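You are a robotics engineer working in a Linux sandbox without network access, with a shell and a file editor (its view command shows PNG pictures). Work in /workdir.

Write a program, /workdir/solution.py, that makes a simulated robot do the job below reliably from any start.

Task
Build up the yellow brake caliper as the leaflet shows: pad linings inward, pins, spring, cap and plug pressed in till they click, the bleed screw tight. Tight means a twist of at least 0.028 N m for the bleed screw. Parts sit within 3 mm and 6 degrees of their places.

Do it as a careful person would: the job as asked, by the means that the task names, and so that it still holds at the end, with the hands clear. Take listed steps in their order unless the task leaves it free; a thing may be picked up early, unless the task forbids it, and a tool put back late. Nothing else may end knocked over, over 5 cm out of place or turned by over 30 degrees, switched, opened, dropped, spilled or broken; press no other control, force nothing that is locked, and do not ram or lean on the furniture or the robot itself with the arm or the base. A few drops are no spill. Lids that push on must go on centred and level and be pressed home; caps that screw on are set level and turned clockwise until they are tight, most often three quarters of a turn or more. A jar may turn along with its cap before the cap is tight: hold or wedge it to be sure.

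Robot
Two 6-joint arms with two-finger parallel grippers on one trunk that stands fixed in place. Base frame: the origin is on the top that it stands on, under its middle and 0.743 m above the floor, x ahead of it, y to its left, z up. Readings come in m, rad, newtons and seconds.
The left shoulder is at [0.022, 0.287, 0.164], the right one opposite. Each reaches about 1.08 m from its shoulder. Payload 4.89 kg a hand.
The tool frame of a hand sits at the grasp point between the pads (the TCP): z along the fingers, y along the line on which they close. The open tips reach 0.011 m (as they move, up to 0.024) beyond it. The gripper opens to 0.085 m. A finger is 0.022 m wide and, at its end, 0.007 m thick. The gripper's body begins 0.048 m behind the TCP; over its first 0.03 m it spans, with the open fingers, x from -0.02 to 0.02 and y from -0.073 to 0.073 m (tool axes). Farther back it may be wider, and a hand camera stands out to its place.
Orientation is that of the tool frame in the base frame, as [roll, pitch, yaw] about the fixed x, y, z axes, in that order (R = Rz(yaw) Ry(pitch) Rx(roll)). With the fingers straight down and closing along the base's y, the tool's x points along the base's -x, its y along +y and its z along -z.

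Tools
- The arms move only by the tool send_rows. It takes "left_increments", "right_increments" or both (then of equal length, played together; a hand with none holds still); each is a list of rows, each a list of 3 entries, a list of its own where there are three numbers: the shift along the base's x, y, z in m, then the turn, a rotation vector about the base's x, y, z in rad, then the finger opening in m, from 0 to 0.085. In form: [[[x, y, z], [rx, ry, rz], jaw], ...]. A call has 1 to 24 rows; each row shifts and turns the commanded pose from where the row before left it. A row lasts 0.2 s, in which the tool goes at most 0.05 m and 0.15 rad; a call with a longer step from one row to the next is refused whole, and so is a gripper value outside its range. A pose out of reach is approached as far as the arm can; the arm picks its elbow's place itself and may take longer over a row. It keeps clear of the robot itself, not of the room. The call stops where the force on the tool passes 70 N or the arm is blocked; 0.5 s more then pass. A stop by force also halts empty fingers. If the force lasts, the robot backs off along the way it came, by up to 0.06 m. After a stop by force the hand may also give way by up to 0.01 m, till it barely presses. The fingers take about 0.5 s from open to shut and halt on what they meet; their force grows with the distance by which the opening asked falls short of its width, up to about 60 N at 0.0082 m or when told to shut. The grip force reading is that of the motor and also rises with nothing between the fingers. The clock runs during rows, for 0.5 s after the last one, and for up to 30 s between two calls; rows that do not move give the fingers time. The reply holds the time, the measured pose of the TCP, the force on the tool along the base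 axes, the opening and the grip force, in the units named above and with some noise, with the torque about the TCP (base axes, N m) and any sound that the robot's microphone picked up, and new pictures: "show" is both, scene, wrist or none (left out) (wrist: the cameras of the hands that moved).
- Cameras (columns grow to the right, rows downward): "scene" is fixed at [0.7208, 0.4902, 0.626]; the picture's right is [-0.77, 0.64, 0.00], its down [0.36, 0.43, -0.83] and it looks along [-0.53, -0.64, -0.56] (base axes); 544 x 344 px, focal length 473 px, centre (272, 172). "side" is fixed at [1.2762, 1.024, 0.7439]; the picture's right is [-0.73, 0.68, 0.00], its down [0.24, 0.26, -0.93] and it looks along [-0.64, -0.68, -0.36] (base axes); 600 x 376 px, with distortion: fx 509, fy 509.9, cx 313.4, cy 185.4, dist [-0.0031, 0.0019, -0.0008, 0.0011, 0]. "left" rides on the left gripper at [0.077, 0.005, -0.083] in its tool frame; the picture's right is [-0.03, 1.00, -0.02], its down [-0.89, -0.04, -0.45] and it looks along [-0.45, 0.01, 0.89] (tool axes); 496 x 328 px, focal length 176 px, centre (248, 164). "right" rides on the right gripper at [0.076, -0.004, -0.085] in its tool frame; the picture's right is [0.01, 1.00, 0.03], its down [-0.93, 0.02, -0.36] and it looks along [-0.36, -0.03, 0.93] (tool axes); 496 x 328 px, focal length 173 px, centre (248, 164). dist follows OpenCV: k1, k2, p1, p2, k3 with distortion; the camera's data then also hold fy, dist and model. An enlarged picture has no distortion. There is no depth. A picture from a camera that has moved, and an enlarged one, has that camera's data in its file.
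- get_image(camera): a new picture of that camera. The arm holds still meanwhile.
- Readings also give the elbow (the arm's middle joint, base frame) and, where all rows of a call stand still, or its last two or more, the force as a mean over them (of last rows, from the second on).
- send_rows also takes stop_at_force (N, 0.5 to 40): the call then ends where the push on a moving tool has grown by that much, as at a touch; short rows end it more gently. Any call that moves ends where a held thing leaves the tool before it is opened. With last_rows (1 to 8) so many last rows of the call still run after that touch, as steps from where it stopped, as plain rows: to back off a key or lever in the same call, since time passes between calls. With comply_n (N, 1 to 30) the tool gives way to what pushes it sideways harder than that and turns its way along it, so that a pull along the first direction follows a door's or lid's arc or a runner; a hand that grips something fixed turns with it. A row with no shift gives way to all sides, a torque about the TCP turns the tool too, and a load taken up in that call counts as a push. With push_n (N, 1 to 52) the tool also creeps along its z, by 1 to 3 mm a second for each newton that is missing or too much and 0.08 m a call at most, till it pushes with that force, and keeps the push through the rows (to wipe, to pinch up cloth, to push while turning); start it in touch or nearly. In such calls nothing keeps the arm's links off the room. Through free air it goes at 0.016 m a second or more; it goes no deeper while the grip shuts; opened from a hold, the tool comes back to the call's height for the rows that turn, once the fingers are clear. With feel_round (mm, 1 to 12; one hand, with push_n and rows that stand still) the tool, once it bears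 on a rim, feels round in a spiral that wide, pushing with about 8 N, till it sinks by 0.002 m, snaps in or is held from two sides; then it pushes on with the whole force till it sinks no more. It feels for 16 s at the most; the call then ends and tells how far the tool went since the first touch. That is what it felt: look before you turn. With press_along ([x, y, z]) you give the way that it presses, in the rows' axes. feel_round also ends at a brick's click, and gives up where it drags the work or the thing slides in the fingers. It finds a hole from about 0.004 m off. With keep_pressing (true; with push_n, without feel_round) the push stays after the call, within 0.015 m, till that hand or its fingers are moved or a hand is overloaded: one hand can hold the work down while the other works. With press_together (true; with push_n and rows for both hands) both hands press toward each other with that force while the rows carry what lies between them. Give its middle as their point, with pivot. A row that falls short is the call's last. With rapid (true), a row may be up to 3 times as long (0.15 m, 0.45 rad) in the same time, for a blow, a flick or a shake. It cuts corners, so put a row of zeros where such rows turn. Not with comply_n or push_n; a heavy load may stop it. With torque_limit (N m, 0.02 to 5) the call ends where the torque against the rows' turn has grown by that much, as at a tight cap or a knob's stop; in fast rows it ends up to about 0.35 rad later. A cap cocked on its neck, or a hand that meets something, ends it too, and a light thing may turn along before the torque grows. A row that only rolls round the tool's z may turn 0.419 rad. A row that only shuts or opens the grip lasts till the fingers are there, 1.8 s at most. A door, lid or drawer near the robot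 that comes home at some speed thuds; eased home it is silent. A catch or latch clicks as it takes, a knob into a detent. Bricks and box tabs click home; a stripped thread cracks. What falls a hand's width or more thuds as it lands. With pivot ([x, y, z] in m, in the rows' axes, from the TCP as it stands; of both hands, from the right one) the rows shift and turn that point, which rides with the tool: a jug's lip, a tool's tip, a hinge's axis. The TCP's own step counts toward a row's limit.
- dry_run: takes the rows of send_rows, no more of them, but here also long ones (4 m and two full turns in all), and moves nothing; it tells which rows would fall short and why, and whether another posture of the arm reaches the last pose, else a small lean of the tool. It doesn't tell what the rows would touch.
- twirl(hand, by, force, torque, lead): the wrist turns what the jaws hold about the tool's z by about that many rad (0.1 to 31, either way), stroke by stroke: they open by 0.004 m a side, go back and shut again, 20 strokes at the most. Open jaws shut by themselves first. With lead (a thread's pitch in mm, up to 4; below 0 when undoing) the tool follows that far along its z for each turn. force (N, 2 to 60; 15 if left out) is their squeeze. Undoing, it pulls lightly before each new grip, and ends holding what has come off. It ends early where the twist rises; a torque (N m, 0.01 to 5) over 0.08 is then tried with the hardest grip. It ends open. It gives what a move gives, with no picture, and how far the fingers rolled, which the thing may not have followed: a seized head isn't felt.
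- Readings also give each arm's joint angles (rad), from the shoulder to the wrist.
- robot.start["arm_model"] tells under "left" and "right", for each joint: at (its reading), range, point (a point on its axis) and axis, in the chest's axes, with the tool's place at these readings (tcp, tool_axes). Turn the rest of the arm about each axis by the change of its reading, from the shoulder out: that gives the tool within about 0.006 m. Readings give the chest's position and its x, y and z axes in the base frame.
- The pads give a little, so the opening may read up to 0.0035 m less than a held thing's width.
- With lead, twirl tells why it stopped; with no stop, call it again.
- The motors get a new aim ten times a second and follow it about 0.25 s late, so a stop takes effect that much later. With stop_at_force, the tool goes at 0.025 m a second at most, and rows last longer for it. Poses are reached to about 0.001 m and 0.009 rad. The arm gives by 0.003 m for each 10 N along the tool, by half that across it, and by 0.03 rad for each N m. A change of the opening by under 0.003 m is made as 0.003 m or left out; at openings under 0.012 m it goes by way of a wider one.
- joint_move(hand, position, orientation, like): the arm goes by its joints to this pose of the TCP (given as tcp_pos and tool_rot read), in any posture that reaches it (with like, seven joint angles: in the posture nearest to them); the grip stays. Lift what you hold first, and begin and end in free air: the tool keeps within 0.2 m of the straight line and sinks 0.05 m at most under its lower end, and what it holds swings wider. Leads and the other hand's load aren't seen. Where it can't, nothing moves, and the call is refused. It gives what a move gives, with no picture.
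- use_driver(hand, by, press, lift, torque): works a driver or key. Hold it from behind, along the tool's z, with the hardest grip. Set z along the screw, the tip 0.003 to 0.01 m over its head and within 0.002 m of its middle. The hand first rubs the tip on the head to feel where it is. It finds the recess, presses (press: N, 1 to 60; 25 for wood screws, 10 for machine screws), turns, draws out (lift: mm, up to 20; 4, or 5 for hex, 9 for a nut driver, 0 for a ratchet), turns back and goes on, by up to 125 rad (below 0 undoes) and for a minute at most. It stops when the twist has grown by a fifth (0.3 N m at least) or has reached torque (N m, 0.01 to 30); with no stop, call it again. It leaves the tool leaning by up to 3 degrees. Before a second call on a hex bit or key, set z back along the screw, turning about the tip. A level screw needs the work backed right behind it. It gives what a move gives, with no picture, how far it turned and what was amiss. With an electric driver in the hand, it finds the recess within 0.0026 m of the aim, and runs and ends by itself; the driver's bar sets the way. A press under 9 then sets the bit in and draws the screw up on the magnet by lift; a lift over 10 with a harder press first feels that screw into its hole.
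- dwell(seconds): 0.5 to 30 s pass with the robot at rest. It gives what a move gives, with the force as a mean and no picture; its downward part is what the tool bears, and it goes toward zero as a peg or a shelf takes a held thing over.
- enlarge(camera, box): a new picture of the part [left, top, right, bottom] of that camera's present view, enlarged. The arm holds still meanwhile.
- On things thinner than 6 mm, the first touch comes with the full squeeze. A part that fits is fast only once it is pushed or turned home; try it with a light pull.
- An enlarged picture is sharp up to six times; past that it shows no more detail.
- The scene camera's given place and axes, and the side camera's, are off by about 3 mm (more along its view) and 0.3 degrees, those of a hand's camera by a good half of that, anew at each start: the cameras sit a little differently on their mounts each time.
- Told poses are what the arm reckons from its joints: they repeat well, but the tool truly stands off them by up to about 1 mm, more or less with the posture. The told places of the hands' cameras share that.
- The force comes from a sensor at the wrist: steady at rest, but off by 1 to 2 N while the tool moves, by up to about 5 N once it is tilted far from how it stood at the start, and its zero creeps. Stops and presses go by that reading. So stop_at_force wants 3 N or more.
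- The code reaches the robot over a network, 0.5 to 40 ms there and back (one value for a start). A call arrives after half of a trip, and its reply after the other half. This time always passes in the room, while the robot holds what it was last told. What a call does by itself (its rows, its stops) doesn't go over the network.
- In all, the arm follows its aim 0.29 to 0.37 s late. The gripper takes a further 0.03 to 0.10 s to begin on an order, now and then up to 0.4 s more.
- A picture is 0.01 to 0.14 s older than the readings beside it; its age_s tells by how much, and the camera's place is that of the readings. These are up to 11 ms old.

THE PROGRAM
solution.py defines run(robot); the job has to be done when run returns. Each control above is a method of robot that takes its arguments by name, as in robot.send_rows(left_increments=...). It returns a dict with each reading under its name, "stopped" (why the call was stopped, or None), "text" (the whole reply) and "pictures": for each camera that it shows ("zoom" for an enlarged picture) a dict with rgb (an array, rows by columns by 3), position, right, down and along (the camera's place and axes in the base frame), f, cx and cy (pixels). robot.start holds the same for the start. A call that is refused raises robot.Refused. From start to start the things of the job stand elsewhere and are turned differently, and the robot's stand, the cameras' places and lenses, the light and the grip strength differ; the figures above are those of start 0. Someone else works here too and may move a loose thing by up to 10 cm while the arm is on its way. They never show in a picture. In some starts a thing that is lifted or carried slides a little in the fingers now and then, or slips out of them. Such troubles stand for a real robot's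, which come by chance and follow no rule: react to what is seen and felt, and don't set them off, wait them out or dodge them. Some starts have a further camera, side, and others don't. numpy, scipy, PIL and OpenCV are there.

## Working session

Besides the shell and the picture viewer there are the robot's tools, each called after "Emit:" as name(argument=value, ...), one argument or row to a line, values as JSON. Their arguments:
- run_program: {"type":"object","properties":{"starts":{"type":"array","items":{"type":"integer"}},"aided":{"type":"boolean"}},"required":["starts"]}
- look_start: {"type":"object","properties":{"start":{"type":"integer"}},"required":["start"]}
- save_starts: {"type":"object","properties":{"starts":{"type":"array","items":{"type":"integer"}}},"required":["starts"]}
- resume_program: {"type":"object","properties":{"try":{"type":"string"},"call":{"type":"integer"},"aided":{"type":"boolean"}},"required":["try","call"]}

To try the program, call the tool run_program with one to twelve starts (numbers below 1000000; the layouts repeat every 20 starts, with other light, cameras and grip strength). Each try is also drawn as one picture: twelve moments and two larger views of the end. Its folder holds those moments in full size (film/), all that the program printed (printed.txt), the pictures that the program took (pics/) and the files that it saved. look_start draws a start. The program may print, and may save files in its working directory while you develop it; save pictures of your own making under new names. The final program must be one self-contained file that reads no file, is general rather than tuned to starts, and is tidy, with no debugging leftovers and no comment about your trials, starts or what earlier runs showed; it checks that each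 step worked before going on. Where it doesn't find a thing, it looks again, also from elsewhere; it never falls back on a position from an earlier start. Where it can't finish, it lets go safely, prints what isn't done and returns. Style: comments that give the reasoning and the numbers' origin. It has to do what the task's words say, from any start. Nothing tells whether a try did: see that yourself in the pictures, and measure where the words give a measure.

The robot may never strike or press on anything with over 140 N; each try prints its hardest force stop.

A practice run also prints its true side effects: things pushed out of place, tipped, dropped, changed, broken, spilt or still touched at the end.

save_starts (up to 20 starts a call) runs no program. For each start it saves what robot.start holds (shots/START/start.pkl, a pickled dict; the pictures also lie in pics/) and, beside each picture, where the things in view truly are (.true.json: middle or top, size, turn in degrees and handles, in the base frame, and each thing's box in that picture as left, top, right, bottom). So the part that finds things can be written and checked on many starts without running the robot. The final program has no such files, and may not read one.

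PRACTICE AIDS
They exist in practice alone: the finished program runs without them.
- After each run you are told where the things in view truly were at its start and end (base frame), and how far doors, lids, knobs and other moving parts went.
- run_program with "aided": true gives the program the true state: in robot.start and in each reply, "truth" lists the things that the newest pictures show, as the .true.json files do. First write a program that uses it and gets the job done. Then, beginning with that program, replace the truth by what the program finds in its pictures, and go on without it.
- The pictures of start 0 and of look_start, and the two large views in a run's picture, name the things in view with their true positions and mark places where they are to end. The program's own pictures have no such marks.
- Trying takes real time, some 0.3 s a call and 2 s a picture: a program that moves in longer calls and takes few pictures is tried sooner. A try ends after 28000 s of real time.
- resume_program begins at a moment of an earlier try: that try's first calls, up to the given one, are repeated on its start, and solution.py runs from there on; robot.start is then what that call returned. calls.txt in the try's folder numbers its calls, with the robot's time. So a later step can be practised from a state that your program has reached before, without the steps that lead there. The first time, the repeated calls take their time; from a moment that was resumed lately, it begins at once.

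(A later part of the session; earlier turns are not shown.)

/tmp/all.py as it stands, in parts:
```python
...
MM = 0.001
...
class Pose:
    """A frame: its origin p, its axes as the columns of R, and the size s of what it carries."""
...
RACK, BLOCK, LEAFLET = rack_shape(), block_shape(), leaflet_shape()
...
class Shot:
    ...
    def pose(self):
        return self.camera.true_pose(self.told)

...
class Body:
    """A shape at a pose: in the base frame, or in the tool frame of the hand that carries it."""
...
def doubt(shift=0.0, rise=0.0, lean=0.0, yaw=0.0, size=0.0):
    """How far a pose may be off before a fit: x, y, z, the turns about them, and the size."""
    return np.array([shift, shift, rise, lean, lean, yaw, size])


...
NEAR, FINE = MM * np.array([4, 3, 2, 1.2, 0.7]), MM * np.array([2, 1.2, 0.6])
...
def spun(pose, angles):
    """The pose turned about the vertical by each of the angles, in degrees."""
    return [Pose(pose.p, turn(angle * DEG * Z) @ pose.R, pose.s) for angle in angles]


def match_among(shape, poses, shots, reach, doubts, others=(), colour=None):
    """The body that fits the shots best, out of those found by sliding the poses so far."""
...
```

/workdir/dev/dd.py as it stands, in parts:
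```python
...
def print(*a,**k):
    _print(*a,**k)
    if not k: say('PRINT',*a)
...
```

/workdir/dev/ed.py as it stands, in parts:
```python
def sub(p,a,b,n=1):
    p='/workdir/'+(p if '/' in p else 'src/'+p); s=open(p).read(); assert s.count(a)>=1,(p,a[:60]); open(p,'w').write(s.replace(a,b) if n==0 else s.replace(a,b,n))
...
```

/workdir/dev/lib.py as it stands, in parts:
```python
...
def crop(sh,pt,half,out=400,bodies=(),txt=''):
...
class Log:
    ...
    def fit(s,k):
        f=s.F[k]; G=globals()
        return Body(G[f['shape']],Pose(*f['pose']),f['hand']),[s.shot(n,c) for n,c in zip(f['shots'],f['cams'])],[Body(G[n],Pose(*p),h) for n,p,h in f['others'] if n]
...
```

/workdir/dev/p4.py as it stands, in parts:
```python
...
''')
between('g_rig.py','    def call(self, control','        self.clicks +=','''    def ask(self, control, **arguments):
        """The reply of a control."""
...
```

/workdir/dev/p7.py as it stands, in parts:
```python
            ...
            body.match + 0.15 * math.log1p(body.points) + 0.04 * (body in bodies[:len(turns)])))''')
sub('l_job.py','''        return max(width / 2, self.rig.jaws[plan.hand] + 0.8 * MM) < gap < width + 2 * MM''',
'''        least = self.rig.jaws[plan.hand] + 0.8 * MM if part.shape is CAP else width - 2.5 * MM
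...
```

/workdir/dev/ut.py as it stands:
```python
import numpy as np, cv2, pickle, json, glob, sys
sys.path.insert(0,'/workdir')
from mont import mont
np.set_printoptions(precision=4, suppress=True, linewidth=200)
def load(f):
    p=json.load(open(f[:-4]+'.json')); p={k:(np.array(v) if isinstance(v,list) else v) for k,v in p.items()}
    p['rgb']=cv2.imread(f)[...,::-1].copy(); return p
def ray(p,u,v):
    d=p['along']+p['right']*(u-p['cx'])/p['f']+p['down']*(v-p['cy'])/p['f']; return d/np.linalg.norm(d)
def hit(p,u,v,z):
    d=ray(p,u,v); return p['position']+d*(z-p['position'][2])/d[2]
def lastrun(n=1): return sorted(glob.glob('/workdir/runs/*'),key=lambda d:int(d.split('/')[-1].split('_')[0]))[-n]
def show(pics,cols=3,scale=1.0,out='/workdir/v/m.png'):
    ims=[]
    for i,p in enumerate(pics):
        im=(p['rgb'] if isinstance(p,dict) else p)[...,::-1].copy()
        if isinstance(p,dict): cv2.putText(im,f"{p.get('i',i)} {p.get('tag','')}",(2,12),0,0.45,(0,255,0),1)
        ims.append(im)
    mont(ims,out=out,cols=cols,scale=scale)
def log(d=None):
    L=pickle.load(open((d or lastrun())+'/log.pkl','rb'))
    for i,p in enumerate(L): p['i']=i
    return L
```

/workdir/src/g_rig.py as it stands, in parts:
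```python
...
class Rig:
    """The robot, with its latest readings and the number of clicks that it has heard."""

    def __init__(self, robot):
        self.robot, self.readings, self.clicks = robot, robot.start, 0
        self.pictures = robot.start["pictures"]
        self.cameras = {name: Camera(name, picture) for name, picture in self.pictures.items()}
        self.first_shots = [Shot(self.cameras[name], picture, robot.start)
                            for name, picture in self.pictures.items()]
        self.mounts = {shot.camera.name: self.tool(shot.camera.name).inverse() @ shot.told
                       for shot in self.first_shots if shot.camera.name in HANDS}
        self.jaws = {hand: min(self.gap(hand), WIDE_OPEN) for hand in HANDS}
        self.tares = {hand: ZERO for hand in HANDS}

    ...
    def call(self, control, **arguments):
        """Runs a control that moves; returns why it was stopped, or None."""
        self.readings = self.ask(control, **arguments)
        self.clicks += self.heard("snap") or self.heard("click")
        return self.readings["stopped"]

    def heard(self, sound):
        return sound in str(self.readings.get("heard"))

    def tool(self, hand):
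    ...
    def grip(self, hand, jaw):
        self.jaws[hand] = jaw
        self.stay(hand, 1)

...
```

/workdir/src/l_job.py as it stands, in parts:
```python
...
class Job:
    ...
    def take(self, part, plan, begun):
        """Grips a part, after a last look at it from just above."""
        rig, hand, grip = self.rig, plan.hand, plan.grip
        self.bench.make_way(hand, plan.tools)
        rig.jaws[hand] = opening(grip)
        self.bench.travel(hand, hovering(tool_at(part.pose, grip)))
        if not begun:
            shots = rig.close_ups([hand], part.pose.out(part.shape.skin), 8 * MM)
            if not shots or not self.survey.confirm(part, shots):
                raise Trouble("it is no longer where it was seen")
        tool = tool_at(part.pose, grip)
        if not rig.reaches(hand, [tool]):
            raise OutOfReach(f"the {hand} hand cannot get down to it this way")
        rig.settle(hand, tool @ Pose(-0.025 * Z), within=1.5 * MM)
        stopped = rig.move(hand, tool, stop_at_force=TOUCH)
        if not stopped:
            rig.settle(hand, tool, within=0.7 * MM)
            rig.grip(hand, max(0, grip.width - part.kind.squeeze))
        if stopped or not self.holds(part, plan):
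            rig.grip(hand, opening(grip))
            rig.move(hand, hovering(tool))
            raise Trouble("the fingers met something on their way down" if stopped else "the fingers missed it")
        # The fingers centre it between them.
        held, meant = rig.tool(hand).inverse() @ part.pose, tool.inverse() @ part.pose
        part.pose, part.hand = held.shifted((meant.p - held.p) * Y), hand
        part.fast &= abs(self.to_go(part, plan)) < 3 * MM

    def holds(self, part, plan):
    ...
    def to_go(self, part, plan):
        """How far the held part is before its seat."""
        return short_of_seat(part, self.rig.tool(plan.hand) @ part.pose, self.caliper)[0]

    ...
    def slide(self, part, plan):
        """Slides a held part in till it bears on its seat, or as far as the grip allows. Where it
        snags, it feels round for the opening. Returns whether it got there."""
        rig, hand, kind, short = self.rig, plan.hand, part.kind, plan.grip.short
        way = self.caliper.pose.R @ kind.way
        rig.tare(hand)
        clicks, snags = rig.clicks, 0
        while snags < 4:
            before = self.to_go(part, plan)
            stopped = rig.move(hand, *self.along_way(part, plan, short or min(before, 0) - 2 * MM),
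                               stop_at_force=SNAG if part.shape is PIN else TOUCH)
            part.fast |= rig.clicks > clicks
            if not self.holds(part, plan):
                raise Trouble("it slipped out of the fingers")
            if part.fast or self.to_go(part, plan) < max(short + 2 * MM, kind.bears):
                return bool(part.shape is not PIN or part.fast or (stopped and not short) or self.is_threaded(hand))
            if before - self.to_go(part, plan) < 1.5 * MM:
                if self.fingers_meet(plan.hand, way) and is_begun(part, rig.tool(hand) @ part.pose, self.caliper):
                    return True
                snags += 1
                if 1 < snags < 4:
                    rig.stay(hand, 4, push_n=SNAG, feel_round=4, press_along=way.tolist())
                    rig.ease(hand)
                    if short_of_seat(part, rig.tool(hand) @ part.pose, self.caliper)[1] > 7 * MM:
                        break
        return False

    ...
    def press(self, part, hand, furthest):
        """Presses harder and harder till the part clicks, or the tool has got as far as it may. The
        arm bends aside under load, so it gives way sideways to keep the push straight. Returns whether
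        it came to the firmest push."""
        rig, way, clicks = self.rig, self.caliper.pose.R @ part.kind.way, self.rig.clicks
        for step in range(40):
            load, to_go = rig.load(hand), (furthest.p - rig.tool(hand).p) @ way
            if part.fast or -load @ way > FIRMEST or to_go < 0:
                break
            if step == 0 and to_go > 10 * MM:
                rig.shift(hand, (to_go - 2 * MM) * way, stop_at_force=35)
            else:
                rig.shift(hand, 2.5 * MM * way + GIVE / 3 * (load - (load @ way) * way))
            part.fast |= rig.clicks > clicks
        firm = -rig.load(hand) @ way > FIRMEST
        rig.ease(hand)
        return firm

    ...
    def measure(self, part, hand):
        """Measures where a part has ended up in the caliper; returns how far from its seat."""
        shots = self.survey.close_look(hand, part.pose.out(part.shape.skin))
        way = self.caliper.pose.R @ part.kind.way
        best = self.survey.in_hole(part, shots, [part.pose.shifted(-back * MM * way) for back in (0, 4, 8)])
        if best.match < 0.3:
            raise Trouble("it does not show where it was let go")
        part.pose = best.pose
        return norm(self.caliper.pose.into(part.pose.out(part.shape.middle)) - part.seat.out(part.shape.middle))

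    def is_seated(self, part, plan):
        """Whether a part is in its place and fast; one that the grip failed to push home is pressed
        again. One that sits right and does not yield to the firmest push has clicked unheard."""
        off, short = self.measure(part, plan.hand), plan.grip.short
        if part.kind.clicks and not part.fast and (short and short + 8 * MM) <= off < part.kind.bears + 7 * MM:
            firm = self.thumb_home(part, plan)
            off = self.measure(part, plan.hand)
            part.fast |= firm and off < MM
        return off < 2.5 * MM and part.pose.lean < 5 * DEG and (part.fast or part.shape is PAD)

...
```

```bash
cd /workdir/dev && cat > e1.py <<'EOF'
from ed import *
sub('g_rig.py','"""The robot, with its latest readings and the number of clicks that it has heard."""','"""The robot, with its latest readings and whether it has heard a click."""')
sub('g_rig.py','self.robot, self.readings, self.clicks = robot, robot.start, 0','self.robot, self.readings, self.clicked = robot, robot.start, False')
sub('g_rig.py','''        self.clicks += self.heard("snap") or self.heard("click")
        return self.readings["stopped"]

    def heard(self, sound):
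        return sound in str(self.readings.get("heard"))
''','''        self.clicked |= any(sound in str(self.readings.get("heard")) for sound in ("snap", "click"))
        return self.readings["stopped"]
''')
sub('l_job.py','''        part.fast &= abs(self.to_go(part, plan)) < 3 * MM
''','''        part.fast &= abs(self.to_go(part, plan)) < 3 * MM
''')
sub('l_job.py','clicks, snags = rig.clicks, 0','rig.clicked, snags = False, 0')
sub('l_job.py','part.fast |= rig.clicks > clicks','part.fast |= rig.clicked',0)
sub('l_job.py','rig, way, clicks = self.rig, self.caliper.pose.R @ part.kind.way, self.rig.clicks','rig, way = self.rig, self.caliper.pose.R @ part.kind.way')
sub('l_job.py','''        off, short = self.measure(part, plan.hand), plan.grip.short
''','''        off, short = self.measure(part, plan.hand), plan.grip.short
''')
sub('l_job.py','''        """Measures where a part has ended up in the caliper; returns how far from its seat."""
''','''        """Measures where a part has ended up in the caliper; returns how far from its seat."""
        part.fast |= part.kind.clicks and self.rig.clicked  # a catch may take only as the fingers open
''')
EOF
python e1.py; grep -n "heard\|clicks\b" ../src/*.py
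```

```text
../src/g_rig.py:11:    """The robot, with its latest readings and whether it has heard a click."""
../src/g_rig.py:34:        self.clicked |= any(sound in str(self.readings.get("heard")) for sound in ("snap", "click"))
../src/j_parts.py:13:# by right, to be pressed or screwed on from there. clicks: whether it has a catch.
../src/j_parts.py:14:Kind = collections.namedtuple("Kind", "shape colour grips nose way stroke spins squeeze bears clicks")
../src/l_job.py:69:            elif part.kind.clicks:
../src/l_job.py:235:        """Presses harder and harder till the part clicks, or the tool has got as far as it may. The
../src/l_job.py:334:        part.fast |= part.kind.clicks and self.rig.clicked  # a catch may take only as the fingers open
../src/l_job.py:345:        again. One that sits right and does not yield to the firmest push has clicked unheard."""
../src/l_job.py:347:        if part.kind.clicks and not part.fast and (short and short + 8 * MM) <= off < part.kind.bears + 7 * MM:
```

```bash
cd /workdir/dev && cat t34.py; grep -h "MEASURE bleed" ../runs/041_*/trace.txt; grep "fit#" ../runs/041_start104/trace.txt | cut -c1-200 | head -60
```

```text
from lib import *
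L=Log('041_start96'); B,cal,b=bench_at(L,31)
h='right'; room=B.room(h); st=B.rig.tool(h); print(bearings(h,st))
load=np.zeros((0,4))
for goal in (parked(h,0.12),parked(h,-0.28),st.shifted(0.15*Z)):
    path=[st]+swung(h,st,goal); print(room.along(h,path,0.085,load)[:,0].round(2))
for reach in (0.22,0.25,0.29,0.33,0.37):
    print(reach,[[round(float(room.around(Posture(h,held_out(h,-0.28,reach,z,roll)),0.085)),1) for roll in (-1.5,-2.2,-2.85)] for z in (0.42,0.5,0.62)])
 453.2 MEASURE bleed screw fast [ 0.  -0.1  0.4] 1.1
 430.0 MEASURE bleed screw fast [-0.1  0.   0.3] 0.9
 415.0 MEASURE bleed screw fast [ 0.  -0.1  0.3] 1.1
 505.5 MEASURE bleed screw fast [-0.1 -0.1  0.4] 0.2
 462.8 MEASURE bleed screw fast [-0.   0.   0.4] 0.4
 373.0 MEASURE bleed screw fast [-0.   0.1  0.4] 0.4
 426.5 MEASURE bleed screw fast [ 0.  -0.   0.3] 0.3
 537.0 MEASURE bleed screw fast [0.1 0.  0.3] 0.9
 418.1 MEASURE bleed screw fast [-0.1  0.1  0.3] 1.2
 430.4 MEASURE bleed screw fast [-0.1  0.1  0.2] 0.2
 516.7 MEASURE bleed screw fast [-0.1 -0.1  0.4] 0.8
  11.8  fit#0 match_among CALIPER [137.4, -44.2, 0.1] [0.0, -0.0, 93.3] s0.992 d[0.3, 1.5, 0.1] m0.46 n6377 ['sc9', 'ri10', 'le11', 'si12']
  11.8  fit#1 match_among CALIPER [137.4, -44.2, 0.1] [-0.0, -0.0, 93.3] s0.992 d[0.3, 1.5, 0.1] m0.46 n6375 ['sc9', 'ri10', 'le11', 'si12']
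  11.8  fit#2 match_among CALIPER [137.4, -44.1, 0.1] [0.0, 0.0, -86.7] s0.992 d[0.2, -2.1, 0.1] m0.43 n6190 ['sc9', 'ri10', 'le11', 'si12']
  11.8  fit#3 match_among CALIPER [137.4, -44.1, 0.1] [0.0, 0.0, -86.7] s0.992 d[0.3, 1.6, 0.1] m0.43 n6188 ['sc9', 'ri10', 'le11', 'si12']
  11.8  fit#4 calibrated_fit CALIPER [135.8, -42.1, -5.1] [0.0, -0.0, 93.3] s0.997 d[-1.6, 2.1, -5.3] m0.58 n6368 ['sc9', 'ri10', 'le11', 'si12']
  11.8  fit#5 right_way_round CALIPER [135.9, -42.1, -5.1] [-0.0, -0.0, -86.7] s0.997 d[0.0, -0.0, 0.0] m0.54 n6185 ['sc9', 'ri10', 'le11', 'si12']
  11.8  fit#6 right_way_round CALIPER [135.9, -42.1, -5.1] [0.0, -0.0, 93.3] s0.997 d[0.0, -0.0, 0.0] m0.59 n6359 ['sc9', 'ri10', 'le11', 'si12']
  11.8  fit#7 match_among LEAFLET [-215.9, 48.8, -5.3] [-0.0, -0.0, 108.8] s1.010 d[0.2, 0.8, -0.2] m0.62 n834 ['sc0', 'ri1', 'le2', 'le4', 'ri5', 'le6', 'ri7', 'sc8']
  11.8  fit#8 match_among LEAFLET [-220.0, 25.3, -4.7] [0.0, 0.0, 111.6] s0.974 d[8.3, 1.7, 0.5] m0.37 n851 ['sc0', 'ri1', 'le2', 'le4', 'ri5', 'le6', 'ri7', 'sc8']
  11.8  fit#9 match_among LEAFLET [-215.2, 53.4, -5.1] [0.0, -0.0, 108.7] s0.991 d[-5.1, 5.4, 0.0] m0.61 n887 ['sc0', 'ri1', 'le2', 'le4', 'ri5', 'le6', 'ri7', 'sc8']
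  11.8  fit#10 match_among LEAFLET [-211.4, 36.2, -5.0] [-0.0, -0.0, 109.0] s1.009 d[-1.3, 0.4, 0.1] m0.51 n830 ['sc0', 'ri1', 'le2', 'le4', 'ri5', 'le6', 'ri7', 'sc8']
  11.8  fit#11 right_way_round LEAFLET [-215.2, 49.8, -5.4] [-0.0, -0.0, -71.4] s1.007 d[0.7, 1.0, -0.1] m0.36 n1009 ['sc0', 'ri1', 'le2', 'le4', 'ri5', 'le6', 'ri7', 'sc8']
  11.8  fit#12 right_way_round LEAFLET [-216.0, 48.7, -5.4] [-0.0, -0.0, 108.8] s1.010 d[-0.1, -0.1, -0.1] m0.62 n838 ['sc0', 'ri1', 'le2', 'le4', 'ri5', 'le6', 'ri7', 'sc8']
  11.8  fit#13 match_among BLOCK [55.5, 203.6, -5.9] [0.0, 0.0, -172.6] s0.997 d[0.1, 0.7, -0.7] m0.25 n2432 ['sc13', 'ri14', 'le15', 'si16']
  11.8  fit#14 match_among BLOCK [55.5, 203.6, -5.9] [-0.0, -0.0, 7.3] s0.997 d[0.1, 0.7, -0.7] m0.27 n2127 ['sc13', 'ri14', 'le15', 'si16']
  11.8  fit#15 match_among BLOCK [55.5, 203.6, -5.9] [-0.0, -0.0, 7.3] s0.997 d[3.7, -6.4, -0.8] m0.27 n2126 ['sc13', 'ri14', 'le15', 'si16']
  11.8  fit#16 match_among BLOCK [55.5, 203.6, -5.9] [0.0, 0.0, -172.7] s0.997 d[0.1, -6.4, -0.7] m0.25 n2433 ['sc13', 'ri14', 'le15', 'si16']
  11.8  fit#17 match_among BLOCK [79.8, 235.8, -5.7] [0.0, -0.0, 97.1] s0.997 d[-0.4, 0.2, -0.6] m0.53 n2639 ['sc17', 'ri18', 'le19', 'si20']
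  11.8  fit#18 match_among BLOCK [80.3, 236.0, -5.8] [-0.0, 0.0, -82.7] s0.997 d[0.1, 0.4, -0.7] m0.41 n2736 ['sc17', 'ri18', 'le19', 'si20']
  11.8  fit#19 match_among BLOCK [79.8, 235.8, -5.8] [0.0, -0.0, 97.1] s0.997 d[3.1, -3.3, -0.6] m0.54 n2641 ['sc17', 'ri18', 'le19', 'si20']
  11.8  fit#20 match_among BLOCK [80.3, 236.0, -5.8] [-0.0, 0.0, -82.7] s0.997 d[-3.5, -3.1, -0.7] m0.41 n2736 ['sc17', 'ri18', 'le19', 'si20']
  11.8  fit#21 right_way_round BLOCK [80.3, 236.0, -5.9] [0.0, 0.0, -82.7] s0.997 d[0.5, 0.2, -0.1] m0.42 n2735 ['sc17', 'ri18', 'le19', 'si20']
  11.8  fit#22 right_way_round BLOCK [79.8, 235.8, -5.7] [0.0, -0.0, 97.0] s0.997 d[-0.0, -0.0, 0.0] m0.53 n2641 ['sc17', 'ri18', 'le19', 'si20']
  11.8  fit#23 match_among RACK [141.7, -252.5, -6.2] [-0.0, -0.0, 171.7] s0.997 d[0.5, -0.1, -1.1] m0.18 n3638 ['sc21', 'ri22', 'le23', 'si24']
  11.8  fit#24 match_among RACK [141.7, -252.5, -6.2] [0.0, 0.0, -8.3] s0.997 d[0.5, -0.1, -1.1] m0.18 n3632 ['sc21', 'ri22', 'le23', 'si24']
  11.8  fit#25 match_among RACK [143.0, -266.9, -5.4] [0.0, 0.0, -14.0] s0.997 d[-1.0, -0.5, -0.3] m0.12 n3443 ['sc21', 'ri22', 'le23', 'si24']
  11.8  fit#26 match_among RACK [134.0, -269.2, -5.3] [-0.0, 0.0, -20.5] s0.997 d[1.2, 0.0, -0.2] m0.12 n3680 ['sc21', 'ri22', 'le23', 'si24']
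  11.8  fit#27 match_among RACK [8.9, 187.1, -4.8] [-0.0, -0.0, -82.7] s0.997 d[0.5, 7.5, 0.3] m0.11 n1413 ['sc25', 'le26', 'si27']
  11.8  fit#28 match_among RACK [-9.4, 185.0, -5.4] [0.0, -0.0, 97.1] s0.997 d[-1.0, 5.4, -0.2] m0.10 n1435 ['sc25', 'le26', 'si27']
  11.8  fit#29 match_among RACK [12.8, 182.5, -5.1] [0.0, -0.0, 103.2] s0.997 d[1.6, 2.9, 0.1] m0.07 n1419 ['sc25', 'le26', 'si27']
  11.8  fit#30 match_among RACK [10.4, 172.3, -5.2] [0.0, -0.0, 93.9] s0.997 d[-0.8, -4.5, -0.1] m0.08 n1572 ['sc25', 'le26', 'si27']
  11.8  fit#31 match_among RACK [143.9, 199.6, -7.2] [0.0, -0.0, 97.0] s0.997 d[-1.7, 2.0, -2.0] m0.12 n2650 ['sc28', 'ri29', 'le30', 'si31']
  11.8  fit#32 match_among RACK [154.9, 188.2, -4.3] [0.0, -0.0, -82.7] s0.997 d[0.9, 1.8, 0.8] m0.12 n2954 ['sc28', 'ri29', 'le30', 'si31']
  11.8  fit#33 match_among RACK [183.5, 186.5, -4.5] [-0.0, -0.0, -90.2] s0.997 d[-1.3, 2.9, 0.6] m0.07 n3281 ['sc28', 'ri29', 'le30', 'si31']
  11.8  fit#34 match_among RACK [181.9, 188.0, -4.8] [0.0, -0.0, 90.7] s0.997 d[-0.1, -1.2, 0.3] m0.07 n3263 ['sc28', 'ri29', 'le30', 'si31']
  11.8  fit#35 match_among RACK [173.8, -266.8, -5.3] [-0.0, -0.0, -98.3] s0.997 d[-1.8, 0.4, -0.2] m0.30 n3509 ['sc32', 'ri33', 'le34', 'si35']
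  11.8  fit#36 match_among RACK [173.8, -266.8, -5.3] [0.0, 0.0, 81.7] s0.997 d[1.0, 0.4, -0.2] m0.30 n3515 ['sc32', 'ri33', 'le34', 'si35']
  11.8  fit#37 match_among RACK [177.1, -265.4, -5.3] [-0.0, 0.0, 76.3] s0.997 d[-1.3, -1.0, -0.2] m0.16 n3303 ['sc32', 'ri33', 'le34', 'si35']
  11.8  fit#38 match_among RACK [177.1, -265.4, -5.3] [-0.0, -0.0, -103.8] s0.997 d[-1.2, -1.0, -0.2] m0.16 n3304 ['sc32', 'ri33', 'le34', 'si35']
  11.8  fit#39 match_among RACK [150.7, -253.3, -5.5] [0.0, -0.0, -98.4] s0.997 d[-1.3, -0.5, -0.4] m0.27 n3167 ['sc36', 'ri37', 'le38', 'si39']
  11.8  fit#40 match_among RACK [150.7, -253.2, -5.5] [-0.0, 0.0, 81.6] s0.997 d[1.5, -0.4, -0.4] m0.27 n3168 ['sc36', 'ri37', 'le38', 'si39']
  11.8  fit#41 match_among RACK [150.7, -253.3, -5.5] [0.0, -0.0, -98.3] s0.997 d[-1.3, -0.5, -0.4] m0.27 n3166 ['sc36', 'ri37', 'le38', 'si39']
  11.8  fit#42 match_among RACK [150.6, -253.4, -5.5] [-0.0, 0.0, 81.8] s0.997 d[-1.4, -0.6, -0.4] m0.27 n3169 ['sc36', 'ri37', 'le38', 'si39']
  38.0  fit#43 match_among RACK [155.3, -265.8, -5.1] [0.0, 0.0, 171.6] s0.997 d[-2.7, 0.6, 0.1] m0.18 n3317 ['sc45', 'ri46', 'le47', 'si48']
  38.0  fit#44 match_among RACK [155.3, -265.9, -5.1] [-0.0, -0.0, -8.4] s0.997 d[-2.7, 0.5, 0.1] m0.18 n3321 ['sc45', 'ri46', 'le47', 'si48']
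  38.0  fit#45 match_among RACK [149.7, -264.3, -5.3] [-0.0, -0.0, -178.7] s0.997 d[0.1, -0.7, -0.1] m0.12 n3390 ['sc45', 'ri46', 'le47', 'si48']
  38.0  fit#46 match_among RACK [148.8, -269.5, -5.5] [0.0, 0.0, -16.8] s0.997 d[-0.8, -0.3, -0.3] m0.15 n3102 ['sc45', 'ri46', 'le47', 'si48']
  38.0  fit#47 match_among RACK [-9.6, 185.0, -5.5] [0.0, 0.0, -82.9] s0.997 d[1.2, -8.2, -0.3] m0.13 n1240 ['sc49', 'le50', 'si51']
  38.0  fit#48 match_among RACK [-13.6, 195.1, -5.5] [0.0, -0.0, 104.5] s0.997 d[-0.0, -3.7, -0.3] m0.05 n1281 ['sc49', 'le50', 'si51']
  38.0  fit#49 match_among RACK [-9.6, 185.0, -5.5] [0.0, -0.0, 97.1] s0.997 d[1.2, -8.2, -0.3] m0.13 n1246 ['sc49', 'le50', 'si51']
  38.0  fit#50 match_among RACK [-7.0, 183.3, -4.9] [0.0, -0.0, -71.7] s0.997 d[-1.8, 1.3, 0.2] m0.05 n1354 ['sc49', 'le50', 'si51']
  38.0  fit#51 match_among RACK [178.9, 199.7, -3.5] [0.0, 0.0, 96.9] s0.997 d[-0.3, -0.8, 1.6] m0.08 n2865 ['sc52', 'ri53', 'le54', 'si55']
  38.0  fit#52 match_among RACK [179.0, 199.3, -4.8] [-0.0, -0.0, -82.8] s0.997 d[-0.2, -1.1, 0.3] m0.08 n2861 ['sc52', 'ri53', 'le54', 'si55']
  38.0  fit#53 match_among RACK [177.5, 187.1, -4.4] [0.0, -0.0, -89.3] s0.997 d[-1.7, 0.7, 0.7] m0.07 n2945 ['sc52', 'ri53', 'le54', 'si55']
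  38.0  fit#54 match_among RACK [183.8, 186.5, -4.1] [0.0, 0.0, 90.6] s0.997 d[-1.0, 0.1, 1.1] m0.06 n2961 ['sc52', 'ri53', 'le54', 'si55']
  38.0  fit#55 match_among RACK [165.4, -267.3, -5.3] [-0.0, -0.0, -8.0] s0.997 d[-1.8, -0.1, -0.1] m0.14 n3282 ['sc56', 'ri57', 'le58', 'si59']
  38.0  fit#56 match_among RACK [170.4, -264.8, -5.9] [-0.0, -0.0, 179.9] s0.997 d[0.4, -0.4, -0.8] m0.10 n3375 ['sc56', 'ri57', 'le58', 'si59']
  38.0  fit#57 match_among RACK [166.5, -259.6, -1.7] [-0.0, 0.0, 171.3] s0.997 d[-0.7, -0.8, 3.4] m0.15 n3274 ['sc56', 'ri57', 'le58', 'si59']
  38.0  fit#58 match_among RACK [165.1, -264.7, -4.9] [-0.0, 0.0, 165.4] s0.997 d[-2.1, -0.3, 0.3] m0.10 n3072 ['sc56', 'ri57', 'le58', 'si59']
  38.0  fit#59 match_among RACK [149.5, -252.3, -6.2] [-0.0, 0.0, -98.9] s0.997 d[0.3, 0.6, -1.0] m0.27 n3015 ['sc60', 'ri61', 'le62', 'si63']
```

```bash
cd /workdir/dev && cat > t35.py <<'EOF'
from lib import *
import time
L=Log('041_start104')
for k in (13,23,35,39,43,55):
    b,shots,o=L.fit(k); shape=b.shape
    doubts=doubt(0.01,0.001,0,0.1,0)
    g=Pose(*L.F[k]['before'])
    t=time.time()
    body=match_among(shape,spun(g,np.arange(-90,90,7.5)),shots,0.02+shape.radius/8,doubts,o)
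    print(k,shape.radius,(body.pose.p*1000).round(1),round(body.match,2),time.time()-t)
    body=match_among(shape,spun(b.pose,(0,90,180,270)),shots,0.02+shape.radius/8,doubts,o)
    print('   ',(body.pose.p*1000).round(1),round(body.match,2),time.time()-t)
EOF
python t35.py
```

```text
13 0.1239830759620038 [ 79.9 235.8  -5.7] 0.54 0.7915353775024414
    [ 79.9 235.8  -5.7] 0.54 1.285102367401123
23 0.08255037855758143 [ 149.6 -263.3   -5.2] 0.42 1.006359338760376
    [ 149.6 -263.3   -5.2] 0.42 1.6267831325531006
35 0.08255037855758143 [ 149.6 -263.3   -5.2] 0.42 1.0350852012634277
    [ 149.6 -263.3   -5.2] 0.42 1.6703221797943115
39 0.08255037855758143 [ 149.5 -263.2   -5.3] 0.43 0.9232380390167236
    [ 149.5 -263.2   -5.3] 0.43 1.493147850036621
43 0.08255037855758143 [ 147.5 -263.    -5. ] 0.34 1.0396463871002197
    [ 147.5 -263.    -5. ] 0.34 1.6741161346435547
55 0.08255037855758143 [ 147.3 -263.    -4.9] 0.33 1.0223660469055176
    [ 147.4 -262.9   -5.7] 0.34 1.5910868644714355
```

```bash
cd /workdir && cat src/e_vision.py
```

```text
# ---------------------------------------------------------------------------------------------
# Measuring: a shape's edges are drawn onto those in the pictures, by least squares
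# ---------------------------------------------------------------------------------------------

def tool_pose(readings, hand):
    return Pose(readings[f"{hand}_tcp_pos"],
                Rotation.from_euler("xyz", readings[f"{hand}_tool_rot"]).as_matrix())


class Camera:
    """Holds how far a camera truly sits from where it is told to, in its own axes, and the gains
    that take its colour cast away."""

    def __init__(self, name, picture):
        self.name, self.gains = name, np.ones(3)
        self.f, self.centre = picture["f"], np.array([picture["cx"], picture["cy"]], float)
        self.size = np.array(picture["rgb"].shape[1::-1], float)
        self.reset()

    def reset(self):
        """Back to the stated errors: 3 mm (more along the view) and 0.3 degrees, half on a hand."""
        stated = np.array([3 * MM, 3 * MM, 6 * MM] + [0.3 * DEG] * 3) * (0.6 if self.name in HANDS else 1)
        self.error, self.knowledge = np.zeros(6), np.diag(stated ** -2)

    def true_pose(self, told):
        return told @ Pose(self.error[:3], turn(self.error[3:]))


class Shot:
    """One picture, with how the arms stood when it was taken."""

    def __init__(self, camera, picture, readings):
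        self.camera = camera
        self.tools = {hand: tool_pose(readings, hand) for hand in HANDS}
        self.fingers = {hand: Body(gripper_shape(round(readings[f"{hand}_finger_gap"], 4)), Pose(), hand)
                        for hand in HANDS}
        postures = [Posture(hand, self.tools[hand]) for hand in HANDS]
        self.arms = np.vstack([balls * (1, 1, 1, 0.85) for posture in postures for balls in posture.arm] +
                              [posture.carried(hand_balls(0)[:4]) for posture in postures
                               if posture.hand != camera.name])
        self.rgb = np.asarray(picture["rgb"], np.uint8)
        self.size = np.array(self.rgb.shape[1::-1])
        # The told centre counts from the picture's corner, an index from its first pixel's middle.
        self.f, self.centre = picture["f"], np.array([picture["cx"], picture["cy"]]) - 0.5
        if picture.get("dist") is not None:
            plain = np.array([[self.f, 0, self.centre[0]], [0, self.f, self.centre[1]], Z])
            lens = plain.copy()
            lens[1, 1] = picture.get("fy", self.f)
            self.rgb = cv2.undistort(self.rgb, lens, np.array(picture["dist"], float), None, plain)
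        axes = np.column_stack([picture["right"], picture["down"], picture["along"]])
        self.told = Pose(picture["position"], axes)

    @property
    def pose(self):
        return self.camera.true_pose(self.told)

    def project(self, points):
        local = self.pose.into(points)
        return self.centre + self.f * local[..., :2] / np.maximum(local[..., 2:], 1e-4)

    def at_height(self, pixel, heights):
        """The points at these heights that lie on a pixel's ray."""
        eye, ray = self.pose.p, self.pose.R @ (*(pixel - self.centre) / self.f, 1)
        return eye + np.multiply.outer((heights - eye[2]) / ray[2], ray)

    def inside(self, pixels, border=2):
        return np.all((pixels >= border) & (pixels <= self.size - 1 - border), axis=-1)

    def smooth(self, blur):
        """The blurred picture, and the colour slope per pixel that its grain alone gives."""
        image = cv2.GaussianBlur(self.rgb.astype(np.float32), (0, 0), blur)
        grain = np.median(np.linalg.norm(np.diff(image[::4], axis=1), axis=2))
        return image, max(float(grain), 0.3 / blur)

    def shows(self, points, covers=(), own=None):
        """Which points lie in the picture and are hidden neither by the robot nor by the covers."""
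        eye = self.pose.p
        shown = self.inside(self.project(points), 3)
        rays, balls = points[shown] - eye, self.arms[:, :3] - eye
        depths = unit(rays) @ balls.T
        between = (depths > 0) & (depths < np.linalg.norm(rays, axis=1, keepdims=True))
        shown[shown] = ~np.any(between & (np.sum(balls ** 2, 1) - depths ** 2 < self.arms[:, 3] ** 2), 1)
        for cover in (*self.fingers.values(), Body(MAST_VIEW, Pose()), *covers):
            if cover is not own:
                frame = cover.pose_in(self)
                shown[shown] = ~cover.shape.hides(frame.into(eye), frame.into(points[shown]))
        return shown

    def scale(self, point):
        """Pixels per metre at that point."""
        return self.f / max(self.pose.into(point)[2], 0.02)


def sample(image, pixels):
    """The picture's values at pixel places of any array shape."""
    flat = np.asarray(pixels, np.float32).reshape(-1, 2).clip(-1e4, 1e4)
    grid = np.vstack([flat, np.zeros((1024 - len(flat) % 1024, 2), np.float32)]).reshape(-1, 1024, 2)
    values = cv2.remap(image, grid, None, cv2.INTER_LINEAR, borderMode=cv2.BORDER_REPLICATE)
    return values.reshape(-1, *image.shape[2:])[:len(flat)].reshape(
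        np.shape(pixels)[:-1] + image.shape[2:])


class Body:
    """A shape at a pose: in the base frame, or in the tool frame of the hand that carries it."""

    def __init__(self, shape, pose, hand=None):
        self.shape, self.pose, self.hand = shape, pose, hand
        self.match = 0.0  # the share of its visible edges that the last fit found in the pictures
        self.points = 0   # how many edge points that was judged on

    def pose_in(self, shot):
        return shot.tools[self.hand] @ self.pose if self.hand else self.pose


def doubt(shift=0.0, rise=0.0, lean=0.0, yaw=0.0, size=0.0):
    """How far a pose may be off before a fit: x, y, z, the turns about them, and the size."""
    return np.array([shift, shift, rise, lean, lean, yaw, size])


def outline(body, shot, others=(), spacing=3.0):
    """The body's visible edge points: in space, in the picture, and the edges' normals there."""
    pose = body.pose_in(shot)
    points, ways = body.shape.edges(pose.into(shot.pose.p), spacing / shot.scale(pose.out(body.shape.middle)))
    points, ways = pose.out(points), ways @ pose.R.T
    keep = shot.shows(points, others, body)
    points, ways = points[keep], ways[keep]
    pixels = shot.project(points)
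    along = unit(shot.project(points + 1e-4 * ways) - pixels)
    return points, pixels, along[:, ::-1] * (1, -1)


def nearest_edges(shot, pixels, normals, reach):
    """Along each normal, the offset in pixels of the likeliest edge, and how clear it is (0..1)."""
    step = max(0.5, reach / 12)
    blur = 0.7 if step < 0.9 else 1.4 if step < 2 else 2.8
    image, grain = shot.smooth(blur)
    count = math.ceil(reach / step) + 2
    offsets = np.arange(-count, count + 1) * step
    along = normals[:, None, ::-1] * (2 * blur, -2 * blur)
    line = pixels[:, None] + offsets[:, None] * normals[:, None]
    before, on, after = (sample(image, line + side * along) for side in (-1, 0, 1))
    profile = (before + on + after) / 3
    slope = np.linalg.norm(profile[:, 2:] - profile[:, :-2], axis=2) / (2 * step)
    # An edge that crosses ours, or mere texture, changes along ours as well.
    sideways = np.linalg.norm(after - before, axis=2)[:, 2:-2] / (4 * blur)
    offsets = offsets[2:-2]
    left, peak, right = slope[:, :-2], slope[:, 1:-1], slope[:, 2:]
    strength = np.where((peak > left) & (peak >= right), peak - 1.5 * sideways - grain, 0).clip(0)
    best = (np.sqrt(strength) * np.exp(-(offsets / reach) ** 2)).argmax(1)
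    left, peak, right, strength = (v[np.arange(len(best)), best] for v in (left, peak, right, strength))
    between = 0.5 * (left - right) / np.minimum(left - 2 * peak + right, -1e-6)
    return offsets[best] + step * between.clip(-0.5, 0.5), (strength / (3 * grain + 1.5 / blur)).clip(0, 1)


def edge_equations(body, shot, others, reach):
    """For each edge point: its miss in pixels, a weight, and how the miss changes with the body's
    7 and the camera's 6 unknowns. The last value is the reach in pixels."""
    pose, camera = body.pose_in(shot), shot.pose
    points, pixels, normals = outline(body, shot, others)
    if not len(points):
        return None
    local = camera.into(points)
    pixel_reach = max(1.8, reach * shot.f / np.median(local[:, 2]))
    misses, weights = nearest_edges(shot, pixels, normals, pixel_reach)
    pull = np.column_stack([normals, -np.sum(normals * local[:, :2], 1) / local[:, 2]])
    pull *= shot.f / local[:, 2:]
    frame = shot.tools[body.hand].R if body.hand else np.eye(3)
    push, arm = pull @ camera.R.T @ frame, (points - pose.p) @ frame
    by_body = np.column_stack([push, np.cross(arm, push), np.sum(arm * push, 1)])
    return misses, weights, by_body, np.hstack([-pull, np.cross(pull, local)]), pixel_reach


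# How far a fit searches in each of its rounds, for a body known to 4 mm or to 1.5 mm.
NEAR, FINE = MM * np.array([4, 3, 2, 1.2, 0.7]), MM * np.array([2, 1.2, 0.6])


def fit(body, shots, doubts, reaches, others=(), calibrate=False, hinge=None):
    """Moves the body onto its edges in the shots, searching so far (m) in each round. The doubts
    hold at the origin and along the axes of hinge, where something holds the body there. With
    calibrate, the cameras' mounting errors are solved too, with the finger pads as a gauge."""
    first = body.pose
    cameras = list({shot.camera: None for shot in shots}) if calibrate else []
    errors = [camera.error.copy() for camera in cameras]
    count = 7 + 6 * len(cameras)
    prior = np.zeros((count, count))
    motion = np.eye(7)
    if hinge:
        motion[:3, :3] = motion[3:6, 3:6] = hinge.R.T
        motion[:3, 3:6] = hinge.R.T @ np.cross(np.eye(3), hinge.p - first.p).T
    prior[:7, :7] = motion.T @ np.diag(np.maximum(doubts, 1e-6) ** -2.0) @ motion
    for i, camera in enumerate(cameras):
        prior[7 + 6 * i:13 + 6 * i, 7 + 6 * i:13 + 6 * i] = camera.knowledge
    total, system = np.zeros(count), prior
    for reach in reaches:
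        blocks = []
        for shot in shots:
            gauges = [shot.fingers[shot.camera.name]] if calibrate and shot.camera.name in HANDS else []
            for thing in [body] + gauges:
                found = edge_equations(thing, shot, others, reach)
                if found is None:
                    continue
                misses, weights, by_body, by_camera, pixel_reach = found
                slopes = np.zeros((len(misses), count))
                slopes[:, :7] = by_body * (thing is body)
                if calibrate:
                    at = 7 + 6 * cameras.index(shot.camera)
                    slopes[:, at:at + 6] = by_camera
                blocks.append((misses, weights, slopes, np.full(len(misses), pixel_reach / 3.5)))
        if not blocks:
            break
        misses, weights, slopes, spread = (np.concatenate(v) for v in zip(*blocks))
        step = np.zeros(count)
        for widen in (3, 2, 1.5, 1, 1, 1):
            # Neighbouring points err alike, so each counts for a ninth; far misses for less.
            trust = weights / (9 * spread ** 2) / (1 + ((misses - slopes @ step) / (widen * spread)) ** 2) ** 2
            system = slopes.T @ (slopes * trust[:, None]) + prior
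            step = np.linalg.solve(system, slopes.T @ (trust * misses) - prior @ total)
        total += step
        body.pose = Pose(first.p + total[:3], turn(total[3:6]) @ first.R, first.s * (1 + total[6]))
        for i, camera in enumerate(cameras):
            camera.error = errors[i] + total[7 + 6 * i:13 + 6 * i]
    for i, camera in enumerate(cameras):
        own = slice(7 + 6 * i, 13 + 6 * i)
        camera.knowledge = np.linalg.inv(np.linalg.inv(system)[own, own])
    return judge(body, shots, others)


def calibrated_fit(body, shots, doubts, reaches, others=()):
    """A fit that solves the mounting errors of the shots' cameras afresh."""
    for shot in shots:
        shot.camera.reset()
    return fit(body, shots, doubts, reaches, others, calibrate=True)


def judge(body, shots, others=(), slack=0.35 * MM):
    """Sets and returns the share of the body's edges that lie on an edge in the pictures."""
    hits = [np.zeros(0)]
    for shot in shots:
        found = edge_equations(body, shot, others, 1.5 * slack)
        if found is not None:
            hits.append(found[1] * (np.abs(found[0]) < found[4] / 1.5))
    hits = np.concatenate(hits)
    body.points, body.match = len(hits), float(hits.sum() / max(len(hits), 12))
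    return body.match
```

```bash
cd /workdir && for t in RACK BLOCK LEAFLET CALIPER; do echo $t; for d in runs/03[5-9]_* runs/04[01]_*; do [ -f $d/trace.txt ] && grep "right_way_round $t" $d/trace.txt | grep -o " m[01]\.[0-9]*" | sort | tail -1; done | sort | tr -d '\nm' | cut -c1-400; echo; done
```

```text
RACK
 0.48 0.52 0.52 0.54 0.55 0.56 0.57 0.58 0.58 0.59 0.60 0.60 0.60 0.60 0.61 0.61 0.61 0.62 0.62 0.62 0.62 0.63 0.64 0.64 0.64 0.64 0.64 0.64 0.64 0.64 0.65 0.65 0.65 0.65 0.65 0.66 0.66 0.67 0.67 0.67 0.68 0.69 0.70 0.70 0.70 0.71 0.71 0.71 0.77

BLOCK
 0.53 0.55 0.55 0.57 0.63 0.65 0.65 0.65 0.65 0.65 0.65 0.66 0.66 0.66 0.66 0.66 0.66 0.67 0.67 0.67 0.67 0.67 0.67 0.67 0.67 0.68 0.68 0.68 0.68 0.68 0.68 0.69 0.69 0.69 0.70 0.70 0.70 0.70 0.70 0.70 0.70 0.71 0.71 0.72 0.72 0.72 0.72 0.73 0.73 0.74

LEAFLET
 0.62 0.62 0.68 0.70 0.73 0.74 0.75 0.77 0.77 0.77 0.78 0.79 0.79 0.79 0.80 0.80 0.80 0.80 0.80 0.80 0.80 0.81 0.82 0.82 0.83 0.83 0.83 0.83 0.84 0.84 0.84 0.84 0.84 0.84 0.84 0.85 0.85 0.85 0.86 0.86 0.86 0.86 0.87 0.87 0.87 0.88 0.88 0.89 0.89 0.89

CALIPER
 0.59 0.59 0.67 0.68 0.68 0.68 0.68 0.68 0.69 0.69 0.69 0.69 0.69 0.69 0.69 0.70 0.70 0.70 0.70 0.70 0.70 0.70 0.70 0.70 0.71 0.71 0.71 0.71 0.71 0.71 0.71 0.71 0.71 0.71 0.71 0.72 0.72 0.72 0.72 0.72 0.73 0.73 0.73 0.74 0.74 0.74 0.75 0.75 0.75 0.76
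```

```bash
cd /workdir/dev && cat > t35.py <<'EOF'
from lib import *
import time
L=Log('041_start104')
def each(body,shots,o):
    g=[Body(body.shape,body.pose) for s in shots]
    for b,s in zip(g,shots): fit(b,[s],doubt(1.5*MM,1.5*MM),FINE,o)
    return round(sum(b.match*b.points for b in g)/max(1,sum(b.points for b in g)),2),[(round(b.match,2),b.points) for b in g]
for k in (13,23,27,31,35,39,43,55,59):
    b,shots,o=L.fit(k); shape=b.shape
    doubts=doubt(0.01,0.001,0,0.1,0)
    g=Pose(*L.F[k]['before'])
    print(k,'logged',round(L.F[k]['match'],2),each(b,shots,o))
    body=match_among(shape,spun(g,np.arange(-90,90,7.5)),shots,0.02+shape.radius/8,doubts,o)
    print('   ',(body.pose.p*1000).round(1),round(body.match,2),each(body,shots,o))
b,shots,o=L.fit(43); body=match_among(RACK,spun(b.pose,np.arange(-90,90,7.5)),shots,0.03,doubts,o)
show([crop(s,body.pose.p,0.11,400,[body]) for s in shots],4)
EOF
python t35.py
```

```text
13 logged 0.25 (0.25, [(0.06, 548), (0.37, 413), (0.19, 609), (0.35, 858)])
    [ 79.9 235.8  -5.7] 0.54 (0.54, [(0.12, 537), (0.71, 404), (0.66, 620), (0.62, 917)])
23 logged 0.18 (0.21, [(0.17, 853), (0.26, 851), (0.21, 839), (0.22, 1096)])
    [ 149.6 -263.3   -5.2] 0.42 (0.46, [(0.21, 947), (0.62, 814), (0.52, 828), (0.51, 1066)])
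27 logged 0.11 (0.11, [(0.17, 289), (0.06, 472), (0.13, 653)])
    [ 41.7 192.3  -3.2] 0.14 (0.13, [(0.16, 451), (0.05, 553), (0.17, 791)])
31 logged 0.12 (0.12, [(0.05, 634), (0.07, 603), (0.1, 588), (0.22, 803)])
    [112.5 195.9  -5.1] 0.17 (0.17, [(0.1, 638), (0.23, 575), (0.13, 645), (0.2, 935)])
35 logged 0.3 (0.31, [(0.12, 1018), (0.44, 716), (0.35, 789), (0.37, 994)])
    [ 149.6 -263.3   -5.2] 0.42 (0.46, [(0.21, 993), (0.64, 688), (0.53, 779), (0.53, 971)])
39 logged 0.27 (0.32, [(0.25, 798), (0.45, 624), (0.42, 700), (0.23, 1042)])
    [ 149.5 -263.2   -5.3] 0.43 (0.48, [(0.22, 838), (0.65, 628), (0.56, 699), (0.53, 1048)])
43 logged 0.18 (0.21, [(0.18, 894), (0.21, 638), (0.26, 664), (0.2, 1118)])
    [ 147.5 -263.    -5. ] 0.34 (0.45, [(0.22, 946), (0.46, 568), (0.64, 689), (0.51, 1064)])
55 logged 0.14 (0.15, [(0.13, 869), (0.1, 745), (0.21, 665), (0.18, 995)])
    [ 147.3 -263.    -4.9] 0.33 (0.45, [(0.21, 904), (0.46, 557), (0.63, 670), (0.55, 943)])
59 logged 0.27 (0.32, [(0.24, 800), (0.44, 532), (0.42, 648), (0.25, 1040)])
    [ 147.9 -262.8   -6.1] 0.36 (0.42, [(0.21, 840), (0.47, 524), (0.52, 637), (0.51, 1046)])
```

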